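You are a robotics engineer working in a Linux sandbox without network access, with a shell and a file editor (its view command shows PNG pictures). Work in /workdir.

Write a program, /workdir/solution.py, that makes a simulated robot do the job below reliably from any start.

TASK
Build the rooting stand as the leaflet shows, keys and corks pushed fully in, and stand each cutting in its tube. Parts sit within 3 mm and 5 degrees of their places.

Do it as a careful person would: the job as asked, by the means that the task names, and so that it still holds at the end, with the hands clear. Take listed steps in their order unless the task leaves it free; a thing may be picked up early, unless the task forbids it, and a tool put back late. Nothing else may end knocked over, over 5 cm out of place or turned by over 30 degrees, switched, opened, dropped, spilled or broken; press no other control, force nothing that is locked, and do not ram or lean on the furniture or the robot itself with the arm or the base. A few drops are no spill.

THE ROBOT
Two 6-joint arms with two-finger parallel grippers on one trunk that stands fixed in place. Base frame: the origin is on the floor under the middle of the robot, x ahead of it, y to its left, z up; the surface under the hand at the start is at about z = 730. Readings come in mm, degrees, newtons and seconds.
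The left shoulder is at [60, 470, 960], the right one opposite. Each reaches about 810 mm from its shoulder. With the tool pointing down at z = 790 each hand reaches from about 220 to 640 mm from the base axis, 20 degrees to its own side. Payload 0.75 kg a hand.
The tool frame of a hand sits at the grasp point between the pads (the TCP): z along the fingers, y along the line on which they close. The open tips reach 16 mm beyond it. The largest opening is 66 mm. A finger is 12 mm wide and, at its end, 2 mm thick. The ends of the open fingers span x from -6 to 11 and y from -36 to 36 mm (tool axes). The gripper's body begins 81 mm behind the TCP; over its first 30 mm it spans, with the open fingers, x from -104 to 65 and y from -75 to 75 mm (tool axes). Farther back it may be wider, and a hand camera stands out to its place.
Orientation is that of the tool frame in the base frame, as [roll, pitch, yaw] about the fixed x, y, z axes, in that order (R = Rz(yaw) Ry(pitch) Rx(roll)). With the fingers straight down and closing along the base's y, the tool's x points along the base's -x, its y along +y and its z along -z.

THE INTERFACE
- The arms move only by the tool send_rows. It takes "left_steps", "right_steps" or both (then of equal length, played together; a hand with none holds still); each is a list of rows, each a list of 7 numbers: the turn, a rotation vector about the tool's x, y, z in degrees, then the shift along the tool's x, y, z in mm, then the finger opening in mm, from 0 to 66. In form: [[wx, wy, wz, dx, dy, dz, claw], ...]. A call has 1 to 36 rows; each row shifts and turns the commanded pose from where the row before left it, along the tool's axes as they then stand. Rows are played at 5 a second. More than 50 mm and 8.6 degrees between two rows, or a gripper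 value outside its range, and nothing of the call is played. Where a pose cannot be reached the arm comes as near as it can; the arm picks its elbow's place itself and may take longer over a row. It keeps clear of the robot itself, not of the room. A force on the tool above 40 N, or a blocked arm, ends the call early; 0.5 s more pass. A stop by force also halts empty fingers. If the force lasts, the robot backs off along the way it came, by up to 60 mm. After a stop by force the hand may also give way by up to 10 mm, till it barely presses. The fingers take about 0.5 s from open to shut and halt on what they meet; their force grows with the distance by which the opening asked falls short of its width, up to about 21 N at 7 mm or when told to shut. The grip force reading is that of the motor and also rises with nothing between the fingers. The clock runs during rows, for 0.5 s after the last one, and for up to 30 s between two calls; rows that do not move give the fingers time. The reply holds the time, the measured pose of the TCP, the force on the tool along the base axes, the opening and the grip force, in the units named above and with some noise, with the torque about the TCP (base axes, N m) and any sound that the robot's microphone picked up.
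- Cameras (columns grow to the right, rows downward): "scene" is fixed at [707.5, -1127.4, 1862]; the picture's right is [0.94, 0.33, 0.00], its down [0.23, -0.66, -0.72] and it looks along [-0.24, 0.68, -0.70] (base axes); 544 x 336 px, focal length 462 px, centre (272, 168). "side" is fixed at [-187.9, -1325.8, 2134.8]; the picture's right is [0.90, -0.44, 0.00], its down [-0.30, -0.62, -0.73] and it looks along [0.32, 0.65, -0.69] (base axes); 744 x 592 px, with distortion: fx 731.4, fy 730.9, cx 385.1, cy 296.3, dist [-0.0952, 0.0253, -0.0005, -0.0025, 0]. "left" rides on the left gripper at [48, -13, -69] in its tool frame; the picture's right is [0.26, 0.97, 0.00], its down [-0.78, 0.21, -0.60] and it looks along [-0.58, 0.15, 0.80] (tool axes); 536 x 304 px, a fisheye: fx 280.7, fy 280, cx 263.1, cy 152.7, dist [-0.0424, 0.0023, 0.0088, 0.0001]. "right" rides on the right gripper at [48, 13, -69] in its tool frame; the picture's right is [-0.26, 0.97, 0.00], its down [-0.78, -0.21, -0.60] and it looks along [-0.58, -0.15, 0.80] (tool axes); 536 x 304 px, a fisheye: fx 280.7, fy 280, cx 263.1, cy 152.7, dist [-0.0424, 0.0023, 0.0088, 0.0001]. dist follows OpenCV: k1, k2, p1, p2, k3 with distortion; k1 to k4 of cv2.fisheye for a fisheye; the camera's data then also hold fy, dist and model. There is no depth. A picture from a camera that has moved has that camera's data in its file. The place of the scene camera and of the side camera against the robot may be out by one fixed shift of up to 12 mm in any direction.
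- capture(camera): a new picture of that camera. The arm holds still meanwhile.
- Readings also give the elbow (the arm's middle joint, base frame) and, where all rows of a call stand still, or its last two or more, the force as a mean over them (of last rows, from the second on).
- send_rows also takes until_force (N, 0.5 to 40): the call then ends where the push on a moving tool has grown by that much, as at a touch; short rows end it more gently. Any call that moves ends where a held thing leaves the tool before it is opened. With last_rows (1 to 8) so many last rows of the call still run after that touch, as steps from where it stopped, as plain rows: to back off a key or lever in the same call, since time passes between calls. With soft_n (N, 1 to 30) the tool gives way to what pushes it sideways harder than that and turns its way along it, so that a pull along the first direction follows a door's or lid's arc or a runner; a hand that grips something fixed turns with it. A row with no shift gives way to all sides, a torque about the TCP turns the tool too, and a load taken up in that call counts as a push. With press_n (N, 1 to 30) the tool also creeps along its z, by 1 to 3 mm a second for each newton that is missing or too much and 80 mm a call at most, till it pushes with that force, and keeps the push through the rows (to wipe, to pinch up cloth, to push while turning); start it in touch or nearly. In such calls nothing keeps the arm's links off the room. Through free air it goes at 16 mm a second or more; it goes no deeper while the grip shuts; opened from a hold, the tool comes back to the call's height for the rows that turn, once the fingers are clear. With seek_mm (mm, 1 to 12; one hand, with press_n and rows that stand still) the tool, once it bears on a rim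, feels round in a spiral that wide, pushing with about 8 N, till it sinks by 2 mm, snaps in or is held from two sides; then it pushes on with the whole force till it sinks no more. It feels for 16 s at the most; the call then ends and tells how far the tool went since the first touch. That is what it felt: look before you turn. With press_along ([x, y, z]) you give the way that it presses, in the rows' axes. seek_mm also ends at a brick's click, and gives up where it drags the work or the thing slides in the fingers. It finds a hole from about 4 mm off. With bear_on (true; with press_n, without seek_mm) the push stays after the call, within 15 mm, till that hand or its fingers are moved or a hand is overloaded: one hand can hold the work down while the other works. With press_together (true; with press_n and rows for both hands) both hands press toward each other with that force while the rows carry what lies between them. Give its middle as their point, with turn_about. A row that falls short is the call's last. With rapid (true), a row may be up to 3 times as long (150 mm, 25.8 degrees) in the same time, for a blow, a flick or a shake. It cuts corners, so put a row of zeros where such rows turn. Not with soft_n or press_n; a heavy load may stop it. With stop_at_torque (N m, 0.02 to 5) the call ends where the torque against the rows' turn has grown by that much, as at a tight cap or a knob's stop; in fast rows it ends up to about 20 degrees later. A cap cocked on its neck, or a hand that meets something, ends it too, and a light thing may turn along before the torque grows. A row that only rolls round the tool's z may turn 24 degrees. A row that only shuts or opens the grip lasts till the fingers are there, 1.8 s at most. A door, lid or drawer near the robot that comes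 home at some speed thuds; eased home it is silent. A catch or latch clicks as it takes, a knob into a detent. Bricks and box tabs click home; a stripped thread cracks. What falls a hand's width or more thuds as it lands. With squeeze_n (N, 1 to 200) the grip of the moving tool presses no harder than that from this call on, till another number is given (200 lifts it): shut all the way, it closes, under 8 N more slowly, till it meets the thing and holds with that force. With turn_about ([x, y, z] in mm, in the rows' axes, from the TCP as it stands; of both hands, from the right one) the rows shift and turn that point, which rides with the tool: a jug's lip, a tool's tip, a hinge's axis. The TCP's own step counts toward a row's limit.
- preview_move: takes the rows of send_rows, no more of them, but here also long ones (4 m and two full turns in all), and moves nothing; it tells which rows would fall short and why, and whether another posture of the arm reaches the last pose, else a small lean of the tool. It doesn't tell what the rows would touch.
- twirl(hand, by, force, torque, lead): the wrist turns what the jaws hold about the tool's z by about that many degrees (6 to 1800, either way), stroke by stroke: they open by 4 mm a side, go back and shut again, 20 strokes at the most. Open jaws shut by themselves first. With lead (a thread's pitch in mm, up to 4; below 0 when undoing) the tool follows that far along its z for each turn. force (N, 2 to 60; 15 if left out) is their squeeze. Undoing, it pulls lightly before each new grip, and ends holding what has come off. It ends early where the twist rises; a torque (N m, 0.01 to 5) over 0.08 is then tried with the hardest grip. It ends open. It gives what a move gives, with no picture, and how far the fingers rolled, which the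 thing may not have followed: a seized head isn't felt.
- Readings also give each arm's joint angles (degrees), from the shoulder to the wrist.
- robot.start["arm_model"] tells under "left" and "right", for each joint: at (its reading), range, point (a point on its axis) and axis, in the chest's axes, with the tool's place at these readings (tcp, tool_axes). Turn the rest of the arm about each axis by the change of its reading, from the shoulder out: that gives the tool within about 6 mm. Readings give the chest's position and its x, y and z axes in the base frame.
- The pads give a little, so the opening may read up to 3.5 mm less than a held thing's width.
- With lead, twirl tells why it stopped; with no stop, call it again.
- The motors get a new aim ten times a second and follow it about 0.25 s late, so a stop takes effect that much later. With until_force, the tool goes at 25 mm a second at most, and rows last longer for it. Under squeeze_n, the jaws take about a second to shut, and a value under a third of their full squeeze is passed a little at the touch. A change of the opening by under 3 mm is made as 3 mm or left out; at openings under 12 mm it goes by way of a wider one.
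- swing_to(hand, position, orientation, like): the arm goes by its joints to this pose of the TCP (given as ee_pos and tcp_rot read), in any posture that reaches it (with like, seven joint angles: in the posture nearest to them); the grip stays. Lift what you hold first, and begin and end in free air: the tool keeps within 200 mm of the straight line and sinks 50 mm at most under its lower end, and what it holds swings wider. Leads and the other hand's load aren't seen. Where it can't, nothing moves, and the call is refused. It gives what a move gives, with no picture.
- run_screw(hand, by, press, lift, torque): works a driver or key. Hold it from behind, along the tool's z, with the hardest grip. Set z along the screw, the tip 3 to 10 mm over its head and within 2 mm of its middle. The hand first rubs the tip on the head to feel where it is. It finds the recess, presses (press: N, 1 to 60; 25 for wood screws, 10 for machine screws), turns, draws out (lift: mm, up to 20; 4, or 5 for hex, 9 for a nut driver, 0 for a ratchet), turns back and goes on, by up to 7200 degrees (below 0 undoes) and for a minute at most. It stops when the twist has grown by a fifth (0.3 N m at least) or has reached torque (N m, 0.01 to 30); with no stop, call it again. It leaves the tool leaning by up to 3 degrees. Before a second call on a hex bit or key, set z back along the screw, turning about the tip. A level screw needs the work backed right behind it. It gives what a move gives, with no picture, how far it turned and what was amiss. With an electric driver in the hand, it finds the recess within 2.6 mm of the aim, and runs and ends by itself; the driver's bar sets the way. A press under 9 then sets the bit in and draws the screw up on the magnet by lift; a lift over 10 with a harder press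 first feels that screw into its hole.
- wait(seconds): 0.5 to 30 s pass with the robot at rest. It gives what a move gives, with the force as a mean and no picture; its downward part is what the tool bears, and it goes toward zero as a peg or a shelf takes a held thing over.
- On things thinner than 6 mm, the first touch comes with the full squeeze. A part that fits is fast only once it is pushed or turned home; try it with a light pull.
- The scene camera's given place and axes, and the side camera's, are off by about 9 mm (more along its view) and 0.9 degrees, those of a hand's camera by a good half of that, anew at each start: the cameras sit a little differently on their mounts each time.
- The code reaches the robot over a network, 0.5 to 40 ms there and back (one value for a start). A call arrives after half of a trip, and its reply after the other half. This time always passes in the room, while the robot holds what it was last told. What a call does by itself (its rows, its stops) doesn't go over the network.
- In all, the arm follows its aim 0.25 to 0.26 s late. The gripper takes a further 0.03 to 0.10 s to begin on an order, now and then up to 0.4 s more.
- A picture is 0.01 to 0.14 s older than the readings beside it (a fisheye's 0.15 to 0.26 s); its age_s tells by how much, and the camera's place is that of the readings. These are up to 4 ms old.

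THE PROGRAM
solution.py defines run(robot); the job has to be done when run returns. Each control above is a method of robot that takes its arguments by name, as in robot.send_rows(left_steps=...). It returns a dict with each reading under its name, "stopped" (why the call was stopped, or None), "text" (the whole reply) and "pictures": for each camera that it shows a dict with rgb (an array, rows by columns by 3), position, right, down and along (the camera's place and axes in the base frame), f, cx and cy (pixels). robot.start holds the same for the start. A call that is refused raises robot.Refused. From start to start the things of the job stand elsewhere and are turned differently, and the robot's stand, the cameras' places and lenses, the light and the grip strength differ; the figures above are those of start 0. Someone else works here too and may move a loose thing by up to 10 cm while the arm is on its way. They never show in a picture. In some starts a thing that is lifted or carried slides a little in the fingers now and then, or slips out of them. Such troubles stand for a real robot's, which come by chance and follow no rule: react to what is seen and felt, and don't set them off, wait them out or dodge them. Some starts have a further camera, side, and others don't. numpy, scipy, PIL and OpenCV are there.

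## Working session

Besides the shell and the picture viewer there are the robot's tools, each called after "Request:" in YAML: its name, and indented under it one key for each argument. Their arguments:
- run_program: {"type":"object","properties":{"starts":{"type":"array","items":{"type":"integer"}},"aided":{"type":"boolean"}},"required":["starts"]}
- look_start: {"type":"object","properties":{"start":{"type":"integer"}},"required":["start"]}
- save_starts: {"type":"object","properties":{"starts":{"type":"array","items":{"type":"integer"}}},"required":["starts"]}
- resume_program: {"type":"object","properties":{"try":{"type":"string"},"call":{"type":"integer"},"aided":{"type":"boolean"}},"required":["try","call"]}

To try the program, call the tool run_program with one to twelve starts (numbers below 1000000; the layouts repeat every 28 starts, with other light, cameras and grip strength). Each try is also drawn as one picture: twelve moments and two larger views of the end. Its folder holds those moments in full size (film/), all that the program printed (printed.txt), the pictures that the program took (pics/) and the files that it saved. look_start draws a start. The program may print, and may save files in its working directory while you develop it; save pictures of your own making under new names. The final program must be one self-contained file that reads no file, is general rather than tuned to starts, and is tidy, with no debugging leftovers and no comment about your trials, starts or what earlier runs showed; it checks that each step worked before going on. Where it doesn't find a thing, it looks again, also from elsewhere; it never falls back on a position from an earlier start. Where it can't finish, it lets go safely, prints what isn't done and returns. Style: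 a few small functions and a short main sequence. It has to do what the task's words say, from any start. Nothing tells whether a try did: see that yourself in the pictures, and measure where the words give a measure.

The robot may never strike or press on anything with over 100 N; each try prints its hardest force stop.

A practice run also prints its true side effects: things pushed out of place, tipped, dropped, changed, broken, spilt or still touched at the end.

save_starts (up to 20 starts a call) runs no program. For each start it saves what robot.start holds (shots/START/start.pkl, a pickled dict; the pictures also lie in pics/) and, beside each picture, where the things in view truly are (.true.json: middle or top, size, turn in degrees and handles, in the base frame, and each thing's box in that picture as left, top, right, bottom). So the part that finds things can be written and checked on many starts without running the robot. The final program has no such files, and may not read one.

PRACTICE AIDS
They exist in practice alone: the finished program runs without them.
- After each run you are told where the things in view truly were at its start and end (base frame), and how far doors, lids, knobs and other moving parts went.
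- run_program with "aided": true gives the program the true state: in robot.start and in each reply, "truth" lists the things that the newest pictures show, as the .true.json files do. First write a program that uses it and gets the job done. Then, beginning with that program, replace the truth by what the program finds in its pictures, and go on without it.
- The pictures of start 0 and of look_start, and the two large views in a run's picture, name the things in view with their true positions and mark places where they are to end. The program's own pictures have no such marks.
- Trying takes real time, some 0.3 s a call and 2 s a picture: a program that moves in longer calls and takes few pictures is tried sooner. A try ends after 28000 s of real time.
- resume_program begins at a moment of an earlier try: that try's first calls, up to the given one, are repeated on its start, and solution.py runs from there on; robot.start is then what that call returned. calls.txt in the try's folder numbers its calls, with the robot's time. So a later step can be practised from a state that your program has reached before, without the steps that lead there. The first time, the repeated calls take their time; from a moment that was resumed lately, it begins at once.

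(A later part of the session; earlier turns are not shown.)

```bash
cd /workdir; cat src/g_job.py w/x_dev.py; cat w/sm.py w/lg.sh w/mo.py
```

```text
# ---------------------------------------------------------------- the job

SURVEY = np.radians([
    [15, 5, 95, 15, 45, -150], [20, 25, 70, -15, 80, -135], [30, 35, 45, 0, 95, -135], [55, 10, 95, -30, 55, -150],
    [45, 15, 80, -30, 70, -60], [25, 15, 80, 15, 75, 15], [10, -15, 115, 15, 95, 15], [60, 40, 40, 0, 115, 30],
    [40, 5, 95, 0, 65, 60], [60, 40, 50, -15, 55, 135], [40, 45, 35, 15, 85, 105], [5, 15, 90, 30, 50, 135]])
PARK = np.radians([-20, -15, 100, 0, 85, 0])
MIRROR = {"left": np.array([-1, 1, 1, -1, 1, -1]), "right": 1}

# A part's place in the base's frame, the way back out of it, and how far along that way the part comes free.
Step = namedtuple("Step", "kind place way depth")


def leaflet_steps(cuttings):
    ends = [turn(z=a) for a in (0, np.pi)]
    return [*(Step(UPRIGHT, shift(x, 0, 6.6), UP, 13.4) for x in MORTISES[::-1]),
            Step(WIDE_RAIL, shift(z=42.8), UP, 64.6), Step(NARROW_RAIL, shift(z=75.8), UP, 31.6),
            *(Step(KEY, end @ shift(-95.2, 0, 87.1), -end[:3, 0], 28.1) for end in ends),
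            *(Step(TUBE, shift(x, 0, 8), UP, 77.8) for x in SOCKETS[::-1]),
            *(Step(CORK, shift(x, 0, 96), UP, 12) for x in SOCKETS[::-1]),
            *(Step(kind, shift(x, 0, 11) @ turn(z=60 * DEG), UP, 106) for kind, x in zip(cuttings, SOCKETS[::-1]))]


class Failed(Exception):
    """Something has not worked; the step can be begun again."""


class Job:
    """The two arms and all that is known about the things on the table."""

    def __init__(self, robot):
        self.arms = [Arm(robot, side) for side in SHOULDERS]
        self.parts = [PLATFORM]

    def others(self, part):
        return [p for p in self.parts if p is not part]

    def with_fitted(self, part):
        return [part, *(p for p in self.parts if p.holder is part)]

    def loose(self, *kinds):
        return [p for p in self.parts if p.kind in kinds and not p.holder]

    def park(self, arms):
        for arm in arms:
            if abs(arm.joints - PARK * MIRROR[arm.side]).max() > 5 * DEG:
                arm.follow(route(arm, PARK * MIRROR[arm.side], self.parts))

    def go(self, arm, joints):
        self.park([other for other in self.arms if other is not arm])
        if not arm.follow(route(arm, joints, self.parts)):
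            raise Failed("the arm was stopped on its way")

    def look_from(self, arm, postures):
        return [self.go(arm, joints) or arm.look() for joints in postures]

    def survey(self):
        """Looks over the table with both hands, and finds everything on it."""
        views = [view for arm in self.arms for view in self.look_from(arm, SURVEY * MIRROR[arm.side])]
        parts = calibrate(self.arms, views)
        self.base, left, right = parts[0], parts[3].middle[1], parts[4].middle[1]
        self.edge, self.lane = table_edge(views), (left + right) / 2
        parts += search(UPRIGHT, views, parts[:3], (300, 700, left - 130, left), 2)
        for kind, area in ((LEAFLET, (620, 850, -300, 200)), (TRAY, (300, 700, -650, -300))):
            parts += search(kind, views, parts, area, sure=False)
        parts += [Part(GAP, shift(self.edge, 0, TABLE)), Part(CLUTTER, parts[3].pose)]
        for kind, count in (*((kind, 1) for kind in CUTTINGS), (KEY, 2), (CORK, 3), (TUBE, 3)):
            across = (left - 260, left + 115) if kind is KEY else (right - 160, left - 100)
            parts += search(kind, views, parts, (self.edge, 780, *across), count)
        self.parts, self.mat = self.parts + parts, parts[4]

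    def locate(self, part):
        """Looks closely at a loose part, and farther around if it has been moved; gives the close views."""
        kind, others, close = part.kind, self.others(part), 130 + part.kind.size / 2
        for distance, reach in ((close, 35), (340, 140), (close, 35)):
            x, y, _ = part.middle
            arm = self.arms[int(y < 70)]
            arm.grip(66)
            views = self.look_from(arm, viewpoints(arm, part.middle, distance, 3, self.parts))
            masks = {v: v.unexplained([] if kind in CUTTINGS else others, kind.glass) for v in views}
            found = [refit(kind, part.pose, masks, others), *search(kind, views, others, (x - reach, x + reach, y - reach, y + reach))]
            best = max(found, key=lambda p: p.match + p.likeness)
            if best.seen:
                part.put(best.pose)
                if distance == close:
                    return views
        raise Failed(f"the {kind.name} isn't to be seen")

    def take(self, part, move, views):
        """Pinches a part, after a last look at it from just before."""
        arm = move.arm
        arm.grip(move.opening)
        self.go(arm, joints_for(arm.side, move.start @ move.grasp @ shift(z=-35)))
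        part.put(move.start, mm=2, degrees=part.kind.tilts(move.start) * 3 + .3)
        views = [*views, arm.look()]
        adjust(views, [part], [part.slack, *(v.hand_slack for v in views[:-1])], self.parts)
        if adjust(views[-1:], [part], [part.slack], self.parts, (1,)) < .4:
            raise Failed(f"the {part.kind.name} has been moved")
        arm.settle(part.pose @ move.grasp @ shift(z=-12), 2)
        arm.settle(part.pose @ move.grasp, 1.5, 3)
        arm.grip(0)
        if abs(arm.width + 1 - move.width) > 3:
            raise Failed(f"the {part.kind.name} isn't between the fingers")
        part.put(arm.pose @ inv(move.grasp), arm)
        part.width = arm.width

    def release(self, part, opening, holder=None):
        arm = part.holder
        part.put(part.pose, holder, .5, .5)
        arm.grip(opening)
        arm.line(arm.pose @ shift(z=-35))

    def sight(self, part, anchor, views):
        """Finds the held part and what it goes into, as they lie to the hand in the last of these views."""
        arm = part.holder
        if arm.width < part.width - 3:
            part.put(part.pose)
            raise Failed(f"the {part.kind.name} has slipped out of the fingers")
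        track([part], views[-1:], [part], arm.pose @ PAD @ turn(x=np.pi / 2), (7, 7, 12 * DEG), (2, 2, .5), (1.5, 1.5, 4), .7)
        track(self.with_fitted(level(anchor, 0)), views, self.parts, anchor.pose, (8, 8, 3 * DEG), (2.5, 2.5, 1), (.3, .3, 1.5), .62)

    def insert(self, part, anchor, step):
        """Brings the held part before its place and eases it in; where it catches, looks and tries again."""
        arm, key = part.holder, part.kind is KEY and anchor is self.base

        def tool(out, aside=(0, 0, 0)):
            return anchor.pose @ shift(*step.way * out + aside) @ step.place @ inv(part.pose) @ arm.pose

        def left():
            return (inv(anchor.pose) @ part.pose - step.place)[:3, 3] @ step.way

        def ease(until):
            wiggles = 0
            while left() > until and wiggles < 2:
                before = left()
                arm.line(tool(max(before - 4, until - 1.5)), touching=True)
                if before - left() < 1 and left() > until + 2:
                    across = np.cross(step.way, (0, 1, 0))
                    ring = [tool(left() - 2, np.cos(a) * across * 1.2 + (0, 2.2 * np.sin(a), 0)) for a in np.arange(1, 11) * np.pi / 4]
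                    arm.follow(joints_for(arm.side, np.array([*ring, tool(left() - 2)])), touching=True)
                    wiggles = wiggles + 1 if before - left() < 2 else 0
                elif before - left() < 1:
                    break

        sideways = unit(tool(0)[:3, 1] @ anchor.pose[:3, :3] * [1, 1, 0])
        spots = np.array([tool(step.depth + 15, 20 * UP + side * sideways) for side in (-45, 45)])
        views = self.look_from(arm, joints_for(arm.side, spots[joint_room(arm.side, spots) > 0]))
        if views:
            self.sight(part, anchor, views)
        self.go(arm, joints_for(arm.side, tool(step.depth + 12, 4 * UP * key)))
        self.sight(part, anchor, [*views, arm.look()])
        for _ in range(8):
            if key and left() > step.depth + 6:
                arm.line(tool(step.depth + 5, 3 * UP))
            arm.settle(tool(min(left() + 3, step.depth + 3)), 1, 4)
            ease(step.depth - 9 if key else 0)
            self.sight(part, anchor, [arm.look()])
            if left() < (step.depth - 5 if key else 4):
                return ease(10 if key else left())
        raise Failed(f"the {part.kind.name} won't go in")

    def carry(self, part, move, views, anchor, step):
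        self.take(part, move, views)
        move.arm.line(shift(*45 * UP) @ move.arm.pose)
        self.insert(part, anchor, step._replace(place=inv(anchor.pose) @ move.end))
        self.release(part, move.opening, anchor if anchor is self.base else None)

    def work_at(self, poses, opening, ways):
        """Takes the arm that finds it easiest to a little before the easiest of these poses; gives both."""
        ease = np.array([comfort(arm.side, poses, np.full(len(poses), opening), ways, self.others(None)) for arm in self.arms])
        i, j = np.unravel_index(ease.argmax(), ease.shape)
        self.arms[i].grip(opening)
        self.go(self.arms[i], joints_for(self.arms[i].side, poses[j] @ shift(z=-25)))
        return self.arms[i], poses[j]

    def squeeze_key(self, key, step, arm):
        """Pinches the key's head and the upright together."""
        out = (inv(self.base.pose) @ key.pose - step.place)[:3, 3] @ step.way
        pinch = step.place @ shift(-8 - out / 2, 0, 9.5) @ turn(y=-14 * DEG) @ turn(z=np.pi / 2) @ turn(y=np.pi)
        poses = self.base.pose @ pinch @ spin(1, np.array([0, -.3, .3]))[:, None] @ circle(2) @ shift(-4.5, 0, -13)
        arm, target = self.work_at(poses.reshape(-1, 4, 4), min(out + 42, 66), [])
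        arm.settle(target @ shift(z=-8), 2)
        arm.settle(target, 1.2, 3)
        for _ in range(2):
            arm.grip(0)
            arm.grip(arm.width + 12)
        arm.line(arm.pose @ shift(z=-35))
        key.put(self.base.pose @ step.place, self.base, 2, 1)
        return arm

    def press_cork(self, cork, step, arm):
        """Presses the cork down with the fingertips on its rim."""
        leans = spin(1, np.pi + np.radians([0, -12, 12, -24, 24]))
        poses = cork.pose @ shift(z=23) @ circle(24)[:, None] @ leans @ shift(-4.5, 0, -13)
        arm, target = self.work_at(poses.reshape(-1, 4, 4), 17, [])
        arm.settle(shift(z=2) @ target, 1.2)
        arm.line(shift(z=-4) @ target, touching=True)
        arm.send([arm.aim] * 10, press_n=25, press_along=(-UP @ arm.pose[:3, :3]).tolist())
        arm.line(shift(z=10) @ target)
        arm.line(arm.pose @ shift(z=-25))
        cork.put(self.base.pose @ step.place, self.base, 2, 1)
        return arm

    def check(self, part, step, arm):
        """Looks whether the part sits in its place."""
        views = [arm.look()]
        track(self.with_fitted(level(self.base, 0)), views, self.parts, self.base.pose, (8, 8, 3 * DEG), (2.5, 2.5, 1), (.3, .3, 1.5), .62)
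        part.put(part.pose, self.base, 3, 3)
        part.match = adjust(views, [part], [part.slack], self.parts)
        part.put(part.pose, self.base, .5, .5)

    def set_aside(self, part, views, putting, keep_free=()):
        """Puts a part down where it is out of the way and easier to take on to its place."""
        others, kind = self.others(part), part.kind
        spots = free_spots(kind, [*others, *keep_free], self.edge)
        move = stopover(self.arms, kind, reachings(self.arms, kind, part.pose, others), putting, spots, others)
        if not move.comfort:
            raise Failed(f"the {kind.name} can't be reached")
        self.carry(part, move, views, self.mat, Step(kind, None, UP, 34 if move.end[2, 2] > .99 and kind in RACK_HOLES else 3))

    def putting(self, step, base):
        way = base[:3, :3] @ step.way * (step.depth + 12)
        putting = reachings(self.arms, step.kind, base @ step.place, self.parts, (way, way + 20 * UP))
        if step.kind is KEY:
            for values, _ in putting.values():
                values *= grasps(KEY)[0][:, 0, 0] < -.5
        return putting

    def move_base(self, steps):
        """Draws the base to where both arms can work on it, after clearing its way."""
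        base = self.base
        place = shift(max(345, self.edge + 100), np.clip(20, self.lane - 32, self.lane + 32), TABLE) @ turn(z=30 * DEG)
        way = min(inv(base.pose) @ place @ BASE.symmetries, key=lambda D: norm(rotvec(D)))
        swept = [Part(BASE, base.pose @ pose(rotvec(way) * t, way[:3, 3] * t)) for t in np.linspace(0, 1, 8)]
        for part in self.loose(KEY, TUBE, CORK):
            if part_room(part.kind, shift(z=3) @ part.pose[None], swept) < 0 or min(BASE.solid.distance(apply(inv(p.pose), part.middle)) for p in swept) < 28:
                step = next(s for s in steps if s.kind is part.kind)
                self.set_aside(part, self.locate(part), self.putting(step, place), swept)
        views = self.locate(base)
        others = self.others(base)
        move = best_move(BASE, reachings(self.arms, BASE, base.pose, others), reachings(self.arms, BASE, place, others))
        self.take(base, move, views)
        move.arm.line(shift(z=2) @ move.end @ move.grasp, 8)
        move.arm.line(move.end @ move.grasp)
        self.release(base, move.opening)
        self.locate(base)

    def fit(self, step):
        """Brings a part to its place in the stand."""
        kind, putting = step.kind, self.putting(step, self.base.pose)

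        def direct(part):
            return best_move(kind, reachings(self.arms, kind, part.pose, self.others(part)), putting)

        part = max(self.loose(kind), key=lambda p: direct(p).comfort)
        for _ in range(3):
            views = self.locate(part)
            if direct(part).comfort > .06:
                break
            self.set_aside(part, views, putting)
        move = direct(part)
        self.carry(part, move, views, self.base, step)
        self.check(part, step, move.arm)
        if kind in (KEY, CORK):
            self.check(part, step, (self.squeeze_key if kind is KEY else self.press_cork)(part, step, move.arm))
import sys,pickle,time,os,io,json,traceback; sys.path.insert(0,'/workdir/w'); import rec
np.set_printoptions(precision=1,suppress=True,linewidth=200)
CFG=json.load(open('/workdir/w/cfg.json'))
KINDS={k.name:k for k in(BASE,WIDE_RAIL,NARROW_RAIL,UPRIGHT,KEY,TUBE,CORK,*CUTTINGS,LEFT_MAT,RIGHT_MAT,TRAY,LEAFLET,GAP,CLUTTER,PLATFORM.kind)}
CLASSES={c.__name__:c for c in(Job,Arm,Part,Slack,Step,Move,View)}
LOG=None; T0=time.process_time()
def log(*a):
    if LOG: print(f'[{ROBOT.n}]',*a,file=LOG,flush=True)
class Saver(pickle.Pickler):
    def persistent_id(s,o):
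        if isinstance(o,Kind): return 'k'+o.name
        if isinstance(o,rec.Rec): return 'robot'
        if isinstance(o,type) and o.__name__ in CLASSES: return 'c'+o.__name__
    def reducer_override(s,o):
        if type(o) in(Job,Arm,Part,Slack): return object.__new__,(type(o),),o.__dict__
        if type(o) is View: return object.__new__,(View,),dict(o.__dict__,shades={},rgb=o.rgb.astype(np.float16))
        return NotImplemented
def restore(path,robot):
    class L(pickle.Unpickler):
        def persistent_load(s,i): return robot if i=='robot' else KINDS[i[1:]] if i[0]=='k' else CLASSES[i[1:]]
    return L(open(path,'rb')).load()
def dpose(A,B): D=inv(B)@A; return np.r_[A[:3,3]-B[:3,3],B[:3,:3]@rotvec(D)/DEG]
def brief(M): return f"({M[0,3]:.0f},{M[1,3]:.0f},{M[2,3]-TABLE:.0f})t{np.arccos(np.clip(M[2,2],-1,1))/DEG:.0f}h{np.arctan2(M[1,0],M[0,0])/DEG:.0f}"
def wrap(owner,name,after):
    f=getattr(owner,name) if not isinstance(owner,dict) else owner[name]
    def g(*a,**k):
        r=f(*a,**k); after(r,*a,**k); return r
    owner.__setitem__(name,g) if isinstance(owner,dict) else setattr(owner,name,g)
def said():
    t=ROBOT.last['text']; return ' '.join(l[:160] for l in t.split('\n') if any(w in l.lower() for w in('sound','stop','reach','click','felt','seek','press')))
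def rel(job,p):
    M=inv(job.base.pose)@p.pose; return f"{M[:3,3]} z{M[:2,2]/DEG} h{np.arctan2(M[1,0],M[0,0])/DEG:.1f}"
def true_rel(p=None):
    T=ROBOT.last.get('truth') or []; b=[t for t in T if t['name']=='stand base']
    if not b: return ''
    B=shift(*b[0]['centre'])@turn(z=b[0]['yaw']*DEG)@shift(z=-10); out='TRUE '
    for t in T:
        c=apply(inv(B),t['centre'])
        if t is not b[0] and (p is None or t['name'].split()[-1] in(p.kind.name.split()[-1],'collar'*(p.kind is CORK)) and norm(np.array(t['centre'])-p.middle)<30+60*(p.kind in CUTTINGS)) and abs(c[0])<150 and abs(c[1])<30: out+=f"{t['name'][-4:]}{c.round()}t{t['tilt']} "
    return out
def dump(name,job,views):
    for i,v in enumerate(views):
        im=cv2.resize((255*(np.clip(v.rgb[...,::-1],0,255)/255)**.7).astype(np.uint8),None,fx=2,fy=2,interpolation=cv2.INTER_CUBIC)
        for p in job.parts:
            if p.kind in PINCHES and norm(p.middle-v.eye)<330:
                for u in (v.project(apply(p.pose_in(v),seen_edges(v,p,job.parts)[0]))+.5)*2-.5: cv2.circle(im,(int(round(u[0])),int(round(u[1]))),1,(255,255,0) if not isinstance(p.holder,Arm) else(0,0,255),-1)
        cv2.imwrite(f'd{ROBOT.n:04d}_{name}{i}.jpg',im)
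wrap(Arm,'line',lambda r,a,t,*x,**k: log('  line',dpose(a.pose,t),'F',a.force,'' if r else 'STOP',said()))
wrap(Arm,'grip',lambda r,a,o,**k: log('  grip',o,a.width,said()))
wrap(Job,'go',lambda r,j,a,q: log('  go',a.side,q/DEG,'err',dpose(a.pose,tool_pose(a.side,q))[:3]))
wrap(globals(),'search',lambda r,k,*a,**kw: log('search',k.name,[f'{brief(p.pose)} {p.match:.2f}+{p.likeness:.2f}' for p in r]))
wrap(Job,'locate',lambda r,j,p: (log('located',p.kind.name,brief(p.pose)),CFG.get('dump') and dump('loc',j,r)))
wrap(Job,'set_aside',lambda r,j,p,*a: log('aside',p.kind.name,brief(p.pose)))
wrap(Job,'take',lambda r,j,p,m,*a: log('took',p.kind.name,f'comfort {m.comfort:.2f} w{m.width} lean {np.arccos(-m.grasp[2,2])/DEG:.0f}',brief(p.pose)))
def _sight(r,j,p,an,vs):
    log('sight',rel(j,p),f'm{p.match:.2f} hand',(inv(p.holder.pose)@p.pose)[:3,3],'base',brief(an.pose),f'{an.match:.2f}',true_rel(p))
    if CFG.get('dump'): dump('sight',j,vs[-1:])
wrap(Job,'sight',_sight)
def _check(r,j,p,*a):
    log('checked',rel(j,p),f'm{p.match:.2f} base {j.base.match:.2f}',true_rel(p))
    if CFG.get('dump'): dump('check',j,[LAST[0]])
LAST=[None]; wrap(Arm,'look',lambda r,a: LAST.__setitem__(0,r)); wrap(Job,'check',_check)
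wrap(Arm,'send',lambda r,a,aims,**k: ('press_n' in k or 'sound' in ROBOT.last['text'].lower()) and log('  pushed' if k else '  heard',brief(a.pose),a.force,said()))
def run(robot):
    global LOG,ROBOT
    ROBOT=robot=rec.Rec(robot); LOG=open('log.txt','w')
    if CFG.get('resume'):
        robot.n,first,job=restore('/workdir/runs/'+CFG['resume'],robot)
    else: first,job=0,Job(robot)
    stages=[job.survey,lambda: job.move_base(leaflet_steps(CUTTINGS))]+[lambda s=s: job.fit(s) for s in leaflet_steps(CUTTINGS)]
    try:
        for i in range(first,min(CFG.get('stop',99),len(stages))):
            pickle.dump([(p.kind.name,p.pose) for p in job.parts],open(f'parts{i}.pkl','wb')); log('==== stage',i,f'cpu {time.process_time()-T0:.0f}'); stages[i]()
            Saver(open(f'ck{i+1}.pkl','wb')).dump((robot.n,i+1,job)); log('ck',i+1)
    except Exception: log(traceback.format_exc()); print(traceback.format_exc()[-300:])
# sm.py run : per-stage summary
import sys,glob,re
for d in sorted(glob.glob(f'/workdir/runs/{sys.argv[1]}*')):
    out=''; 
    for l in open(d+'/log.txt'):
        m=re.match(r'\[(\d+)\] +(\S+)(.*)',l)
        if not m:
            if 'Error' in l or 'Failed:' in l: out+=' !'+l.strip()[:70]
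            continue
        n,w,r=m.groups()
        if w=='====': out+=f" |{r.split()[1]}@{n} "
        elif w in('took','sight','aside','located','pushed','checked'): out+={'took':'T','sight':'s','aside':'A','located':'L','pushed':'P','checked':'c'}[w]
        elif w=='FAIL': out+=f'!{r.strip()[:45]}!'
        elif 'STOP' in r: out+='#'
    print(d.split('_start')[1],out,f'end@{n}')
#!/bin/bash
# lg.sh run [from-pattern] : compact log
f=$(ls -d /workdir/runs/$1* | head -1)/log.txt
sed -n "/${2:-.}/,/${3:-NEVER}/p" $f | sed 's/  */ /g;s/\[ /[/g;s/ \]/]/g;s/\b0\.\([0-9]\)/.\1/g;s/\. / /g;s/\.\]/]/g'
import sys,glob,cv2,numpy as np
# mo.py run cols scale patterns...
run=glob.glob(f'/workdir/runs/{sys.argv[1]}*')[0]; cols=int(sys.argv[2]); sc=float(sys.argv[3])
fs=[f for p in sys.argv[4:] for f in sorted(glob.glob(f'{run}/{p}*'))]
ims=[cv2.resize(cv2.imread(f),None,fx=sc,fy=sc,interpolation=cv2.INTER_AREA) for f in fs]
h,w=max(i.shape[0] for i in ims),max(i.shape[1] for i in ims)
ims=[cv2.putText(cv2.copyMakeBorder(i,0,h-i.shape[0],0,w-i.shape[1],0),f.split('/')[-1][:-4],(4,h-6),0,.45,(0,255,255)) for i,f in zip(ims,fs)]
ims+=[0*ims[0]]*(-len(ims)%cols)
cv2.imwrite('/workdir/w/a.png',np.vstack([np.hstack(ims[i:i+cols]) for i in range(0,len(ims),cols)]))
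```

```bash
cd /workdir; python3 w/sm.py 013; w/lg.sh 013_start21 "stage 6" "stage 8" | cut -c1-200
```

```text
1  |0@0  |1@50 LTL |2@77 LTsssc |3@111 LTsssc |4@142 LTsssc |5@185 LTssssssssss !<run_path>.Failed: the narrow rail won't go in end@272
11  |0@0  |1@50 LTL |2@78 L end@87
21  |0@0  |1@50 LTL |2@77 LTsssc |3@108 LTsssc |4@138 LTsssc |5@187 LTsssc |6@225 LTssscc |7@281 LTsssscc |8@350 LTssssssssss !<run_path>.Failed: the tube won't go in end@457
26  |0@0  |1@50 LTL |2@76 LTsssc |3@113 LTsssc |4@148 LTsssc |5@194 LTsssc |6@235 LTssscc |7@293 LTsssssscc |8@377 LTsssc |9@432 LTssss end@493
[225] ==== stage 6 cpu 65
[226] grip 66 63.9 
[227] go left [-48.3 33.9 88.8 10.6 69 -83.1] err [1.8 2.6 -2.6]
[229] go left [-25.8 39.1 84.8 -25.3 75.5 -105.2] err [1.8 -.4 2.1]
[231] go left [-37.8 16.3 120.1 -11.2 30.2 1.3] err [.8 -.2 1.7]
[232] search key ['(375,195,8)t1h-46 .76+.51']
[232] located key (375,195,8)t1h-46
[233] grip 33.6 33.8 
[234] go left [-41.3 27 105.5 .7 48 4.7] err [-.8 -2.2 -1.3]
[236] line [-2 .4 -1.9 .2 .3 -.1] F [-.2 0 2.5] 
[237] line [1.6 -2.1 3 -.3 -.3 -.2] F [-.1 .5 -5.8] 
[238] line [-.5 -.3 -2.6 -.1 -0 0] F [1.5 -1.4 4.3] 
[239] line [.6 -.6 1.5 -.2 -.2 -.1] F [-.7 .2 -6.6] 
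[240] line [-.3 -0 .3 -.2 -.1 .1] F [1.6 -1 3.6] 
[241] grip 0 12.9 
[241] took key comfort .67 w13.6 lean 0 (375,195,7)t1h-46
[242] line [-.1 .3 1.9 .2 .1 .1] F [.1 .1 -6.6] 
[243] go left [-72.2 59.3 30.8 .1 89.9 -102] err [-1 -.4 -3.2]
[245] go left [-74.4 35.2 76.3 .1 68.5 -104.3] err [1.4 .9 .9]
[246] sight [-135.5 44.8 110.8] z[-1.6 -.2] h0.3 m0.77 hand [-11.1 .5 22.6] base (347,24,-1)t0h30 .76 TRUE 
[247] go left [-72.3 44.9 62.3 -1.6 72.2 -101.4] err [-1.5 1.1 .2]
[248] sight [-135.7 1.8 91.3] z[-.3 -.3] h-.3 m0.76 hand [-11.1 .8 22.5] base (347,24,-1)t0h30 .77 TRUE key[-135 2 101]t0 
[249] line [.9 .1 1.2 -.1 -.1 -.2] F [5.1 -16.2 -1.8] 
[250] line [-1.5 -.3 .9 -.2 -0 0] F [.1 -2.2 3.4] 
[251] line [-1.1 .2 .6 .1 .2 -.1] F [-4.5 11 -.2] 
[252] line [-.3 .2 .5 0 -0 .4] F [2.6 -8.2 2.8] 
[253] line [-3.3 -.9 .6 -.1 0 -.5] F [3.5 -12.5 -.1] 
[255] line [-2.4 -1.4 .4 -.2 -0 -.3] F [2.6 -9.3 2.5] 
[256] line [-2.7 -1.6 .6 -.2 -0 -.4] F [1.8 -8.6 1.7] 
[258] line [.2 .1 .4 -.3 -.1 0] F [-2.9 5.6 .6] 
[259] sight [-112.9 -.5 87.5] z[-2.2 -.1] h0.2 m0.72 hand [-11.3 .7 21.3] base (346,24,-0)t0h30 .76 TRUE key[-113 -0 97]t1 
[260] line [-.2 -.8 1.5 0 .1 -.1] F [4.7 -14.4 -1.2] 
[261] line [-.6 -.9 1.5 0 .1 -.1] F [5.5 -14.6 -1.7] 
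[262] line [-1.2 -1.4 1.9 -0 .2 -.1] F [3.4 -12.8 -1.5] 
[263] line [-0 -.9 1.8 -0 .2 -.1] F [3.9 -8.9 -1.3] 
[264] grip 33.6 33.8 
[265] line [1.1 -.6 .2 .1 -0 -.2] F [1.7 -1.6 -4.9] 
[266] checked [-106.3 -.4 89.8] z[1.6 -2.4] h-.8 m0.67 base .77 TRUE key[-110 -0 97]t3 
[267] grip 53.050084554458536 52.9 
[269] go right [71.7 24.4 96.3 -12.7 49.3 -40.7] err [-1.5 .8 -2.7]
[270] line [-.7 -1 -2.9 -.8 .2 -0] F [-.1 -.4 2.4] 
[271] line [1.3 1.1 3.6 .3 0 0] F [2 8.2 -2.2] 
[272] line [.6 -.6 -1.4 -.1 .1 -.1] F [.1 -2.1 2.1] 
[273] line [.9 1.8 .6 .3 -0 0] F [-1.8 -6.5 1.9] 
[274] line [.7 .9 1 .1 -0 0] F [3.4 9.4 -4.3] 
[275] line [.2 -.2 .2 -0 0 0] F [1.8 5.5 -.7] 
[276] grip 0 29.4 
[277] grip 41.4 41.4 
[278] grip 0 29.4 
[279] grip 41.4 41.4 
[280] line [.2 -.7 1.4 0 .1 -.1] F [1.1 .4 -6] 
[281] checked [-96.2 -.4 91.8] z[.3 -2.5] h0.3 m0.57 base .71 TRUE key[-97 0 97]t0 
[281] ck 7
[281] ==== stage 7 cpu 69
[282] grip 66 65.8 
[284] go left [-33.5 29 104.2 -29.7 64.5 43.7] err [3.2 6.1 -.7]
[286] go left [-62.7 40.7 81.8 13.3 84.8 -37.1] err [-5.3 -2.5 -3.2]
[288] go left [-39.7 38.2 86.7 -19 79.7 -92.2] err [1.5 .2 -.5]
[289] search key ['(291,169,8)t0h-119 .75+.49']
[289] located key (291,169,8)t0h-119
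[290] grip 33.6 33.8 
[291] go left [-51.5 22.2 114.3 .6 43.5 67.5] err [.4 -2.1 .1]
[293] line [.8 -2.3 -1.6 -.2 -.1 -.1] F [-3.8 4.3 2.8] 
[294] line [-.2 1.2 1.1 .1 .2 -.1] F [4.6 -6.3 -5.5] 
[295] line [-.3 .2 -1.9 -0 -0 0] F [-1.7 2.7 2.3] 
[296] line [.3 -.9 2.4 -.2 -.1 .1] F [1.4 -1 -6.1] 
[297] line [-.7 1.2 -3.8 .3 .3 .1] F [-.2 1.3 3.9] 
[298] grip 0 12.9 
[298] took key comfort .66 w13.6 lean 0 (290,171,4)t1h-119
[299] line [.2 -1.3 2.7 -.1 -.1 .2] F [1.1 -.6 -6.3] 
[300] go left [-40.8 38.2 70.8 .1 70.9 109.4] err [-2.1 -.1 1.4]
[301] sight [134.9 45.4 114.4] z[.3 .4] h-179.8 m0.71 hand [-10.8 .4 18.1] base (346,23,-0)t0h29 .80 TRUE 
[302] go left [-42.6 49.6 54 .8 76.7 107.8] err [-1.3 -2.3 1.7]
[303] sight [134 -.4 92.5] z[-.3 .2] h179.9 m0.73 hand [-11.3 .4 18.5] base (346,22,-0)t0h29 .79 TRUE key[133 -1 102]t1 
[304] line [-1.7 -1.2 -.2 0 .2 -.1] F [13.3 -13.3 -2.7] 
[305] line [.3 -.5 .6 -.2 -.1 -.1] F [8.8 -7.7 .5] 
[306] line [.6 -0 1.1 .1 -.3 -.1] F [-10.8 10.7 .5] 
[307] line [-.2 -.9 .5 -.2 -.1 -.1] F [6.3 -4.9 3.7] 
[308] line [-.5 -.7 .5 -.1 -0 .1] F [-1.3 1.8 .1] 
[309] line [.7 -.9 .3 -.2 -.1 .1] F [12.8 -11.6 -1.9] 
[310] line [2.7 1.4 .4 -.3 -.1 .3] F [13 -12 -.3] 
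[312] line [3.1 2 .2 -.4 -.3 .4] F [-8.2 9.5 2.7] 
[314] sight [119.8 -.4 86.7] z[-1.1 -.1] h-179.5 m0.69 hand [-10.9 .5 18.8] base (346,22,-1)t0h29 .78 TRUE key[120 -1 97]t0 
[315] line [-1.3 -2.8 -.1 -.2 -.1 -.3] F [-12 10.4 1.6] 
[316] line [-.7 -1.5 -0 -.1 0 -.1] F [11.1 -11.2 -1.6] 
[317] line [1 .2 -.1 -0 .1 .1] F [6 -6.8 -1.8] 
[318] line [.9 .3 -0 -0 .1 .1] F [5.9 -5.4 -3.2] 
[319] line [2.4 1.9 -0 0 .1 .3] F [13.8 -11.2 -2.1] 
[321] line [2.6 3.4 .1 -.1 .1 .7] F [-6.1 5.9 2.7] 
[323] line [1.3 .7 .8 -0 -0 .4] F [9.4 -8.4 -2] 
[324] line [2.3 2.2 -0 -0 -0 .6] F [14 -12.3 -1.4] 
[326] sight [118.3 .4 85.5] z[-2 -.1] h-178.9 m0.66 hand [-11.2 .8 19.8] base (345,23,-0)t0h29 .74 TRUE key[118 0 97]t1 
[327] line [1.1 1.3 -.4 .2 -.3 .4] F [-9.1 7.9 .3] 
[328] line [2 1.9 -.5 0 -0 .2] F [8.5 -7.6 -2.5] 
[329] line [1.7 2.5 -.3 -0 -0 .6] F [9.1 -6.9 -2.7] 
[330] line [1.9 .6 1.8 -0 -.2 .3] F [-9.3 9.2 -.8] 
[331] line [2.3 1.8 .1 0 -0 .2] F [13.7 -12.6 -1.9] 
[332] line [3 2.4 .1 .1 -.1 .6] F [13.5 -11.3 -2.9] 
[334] line [1.8 3.3 -.2 .2 -.1 .5] F [-6.7 7.2 1.6] 
[336] grip 33.6 33.8 
[337] line [-.7 1 -1.8 .3 .3 0] F [1.1 -1.3 -5.9] 
[338] checked [107.4 -.3 84.8] z[1 .7] h-179.9 m0.69 base .77 TRUE key[115 1 97]t3 
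[339] grip 54.205386596618425 53.8 
[340] go left [-40.4 50.9 47.9 -13.1 86.1 21] err [1.4 .3 .2]
[341] line [-.1 .7 -.9 .3 .1 .2] F [2.1 -1.2 3.5] 
[342] line [1 .4 1.2 .3 0 .2] F [1.8 -1.1 3.1] 
[343] line [-.2 .3 -1.1 -.2 -.2 -0] F [15 -11.5 -2.8] 
[344] line [0 .3 1.1 -.2 -0 -.1] F [-8.9 6.6 1.4] 
[345] grip 0 29.2 
[346] grip 41.2 41.2 
[347] grip 0 29.2 
[348] grip 41.2 41.2 
[349] line [1.3 -.6 0 .1 -.2 .1] F [0 -.4 -4.1] 
[350] checked [96.3 -.4 85.4] z[.7 -.4] h179.6 m0.76 base .77 TRUE key[97 0 97]t0 
[350] ck 8
[350] ==== stage 8 cpu 73
```

View /workdir/runs/013_start21/film.png

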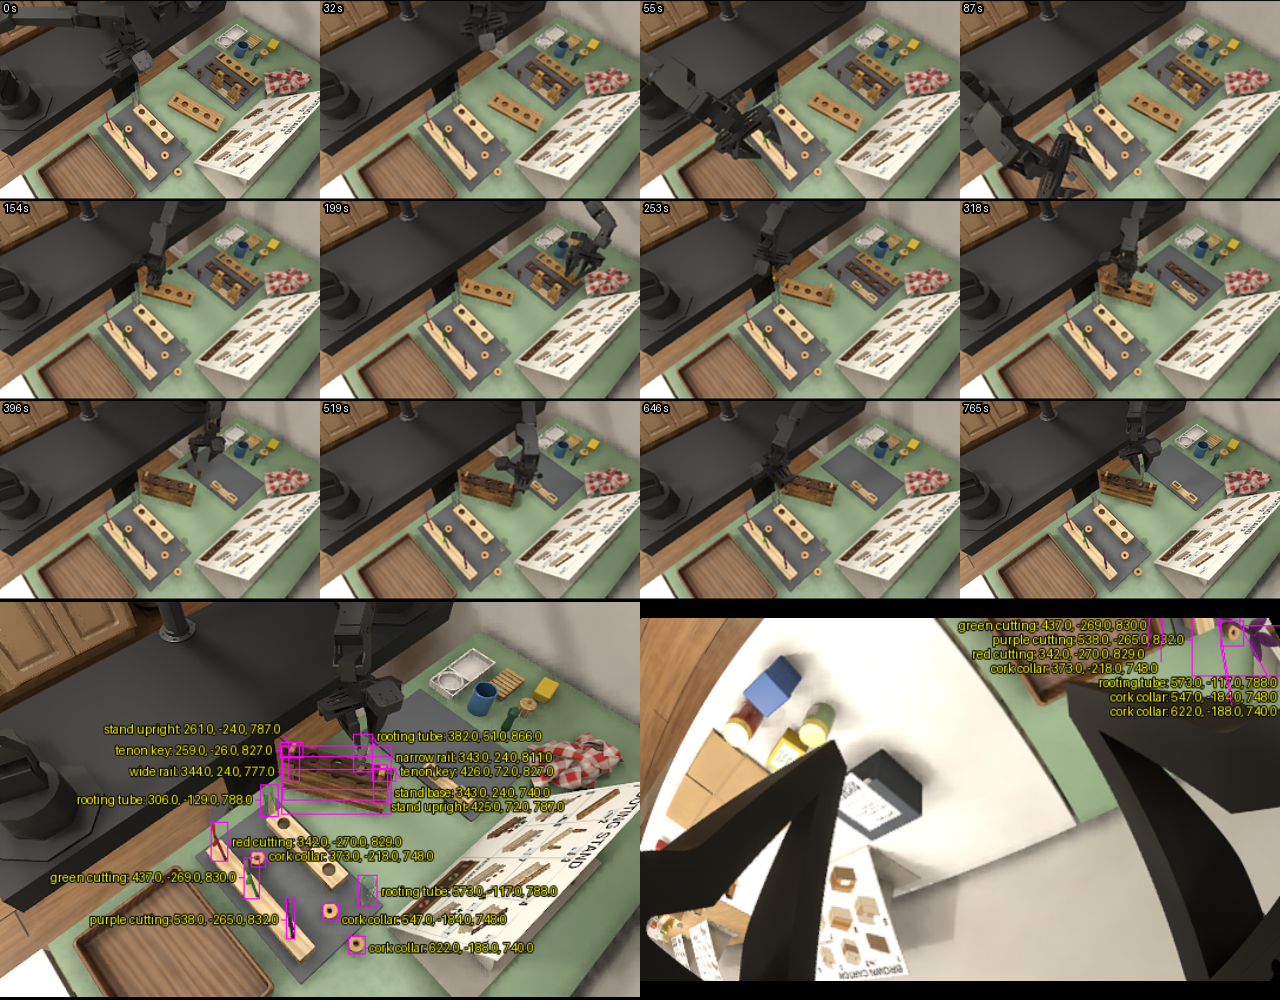

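```bash
cd /workdir; w/lg.sh 013_start21 "stage 8" "Traceback" | grep -v "line" | cut -c1-200; ls runs/013_start21 | grep -E "^d0(28|35|36|37|38|39)"; python3 w/mo.py 013_start21 2 .75 d0281 d0350 d035[4-9] d036 d037
```

```text
[350] ==== stage 8 cpu 73
[351] grip 66 66.0 
[353] go right [55.3 11.3 114 12.5 43.1 -13] err [1.1 -1 -4.1]
[355] go right [51.1 31.1 81.8 11.9 77 -102.6] err [0 0 -2.6]
[357] go right [78.8 32.7 84.4 -29.3 75.4 -150.6] err [-2.3 -.7 -.8]
[358] search tube ['(276,-87,-1)t0h52 .76+.34']
[358] located tube (276,-87,-1)t0h52
[359] grip 45.6 45.3 
[362] go left [-66.9 50.1 49.1 -5.4 72.2 32.5] err [-1.1 .8 -1.3]
[370] grip 0 24.6 
[370] took tube comfort .92 w25.6 lean 10 (277,-88,1)t0h-98
[372] go left [-57.6 40.1 50.9 6.6 81.6 -43] err [1.3 1.1 -1.7]
[374] go left [-49.6 26.7 74 5.8 71.1 -36] err [-0 2.7 -1.2]
[375] sight [83.4 35.2 112.3] z[2.7 -2.2] h-44.9 m0.70 hand [23.6 0 102.3] base (346,24,-0)t0h30 .71 TRUE 
[376] go left [-55 30.5 71.3 9.1 68.1 -42.6] err [-2.8 -1 -3]
[377] sight [51.4 .4 93.8] z[-1.2 -.1] h-44.6 m0.75 hand [21.8 1.5 103.2] base (346,24,0)t0h30 .69 TRUE tube[47 4 151]t3 
[388] sight [56.6 -3.1 80.3] z[-1.8 1.6] h-45.2 m0.76 hand [18.1 2.1 102.1] base (345,25,-0)t0h30 .68 TRUE tube[51 4 135]t1 
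[398] sight [47.3 5.2 84.4] z[2.2 -1.1] h-44.6 m0.75 hand [24.7 1.1 97.4] base (346,24,-0)t0h30 .67 TRUE tube[49 6 136]t4 
[408] sight [52.2 3.5 84.2] z[1.7 -1.9] h-45.1 m0.76 hand [28.3 1.6 95.8] base (345,24,0)t0h30 .68 TRUE tube[51 5 136]t7 
[418] sight [49 3.3 84.5] z[1.9 -2] h-44.9 m0.78 hand [32.1 1.9 94.6] base (345,24,0)t0h30 .69 TRUE tube[47 5 136]t6 
[428] sight [51.2 1.6 84.8] z[1 -1.5] h-45.1 m0.78 hand [34.9 2.4 93.5] base (345,24,-0)t0h30 .74 TRUE tube[50 4 136]t5 
[438] sight [53 4.2 84.7] z[1.9 -2.1] h-44.6 m0.81 hand [38.8 2.6 91.9] base (345,24,0)t0h30 .71 TRUE tube[51 6 136]t6 
[447] sight [53.4 .1 84.9] z[.7 -.4] h-45.3 m0.82 hand [40 2.3 91.4] base (345,24,0)t0h30 .73 TRUE tube[50 3 136]t4 
[457] sight [49.4 2.2 84.4] z[1.7 -1.4] h-45.0 m0.82 hand [43 2.3 90.3] base (345,24,0)t0h30 .72 TRUE tube[47 4 136]t4 
[457] Traceback (most recent call last):
d0281_check0.jpg
d0289_loc0.jpg
d0289_loc1.jpg
d0289_loc2.jpg
d0350_check0.jpg
d0358_loc0.jpg
d0358_loc1.jpg
d0358_loc2.jpg
d0375_sight0.jpg
d0377_sight0.jpg
d0388_sight0.jpg
d0398_sight0.jpg
```

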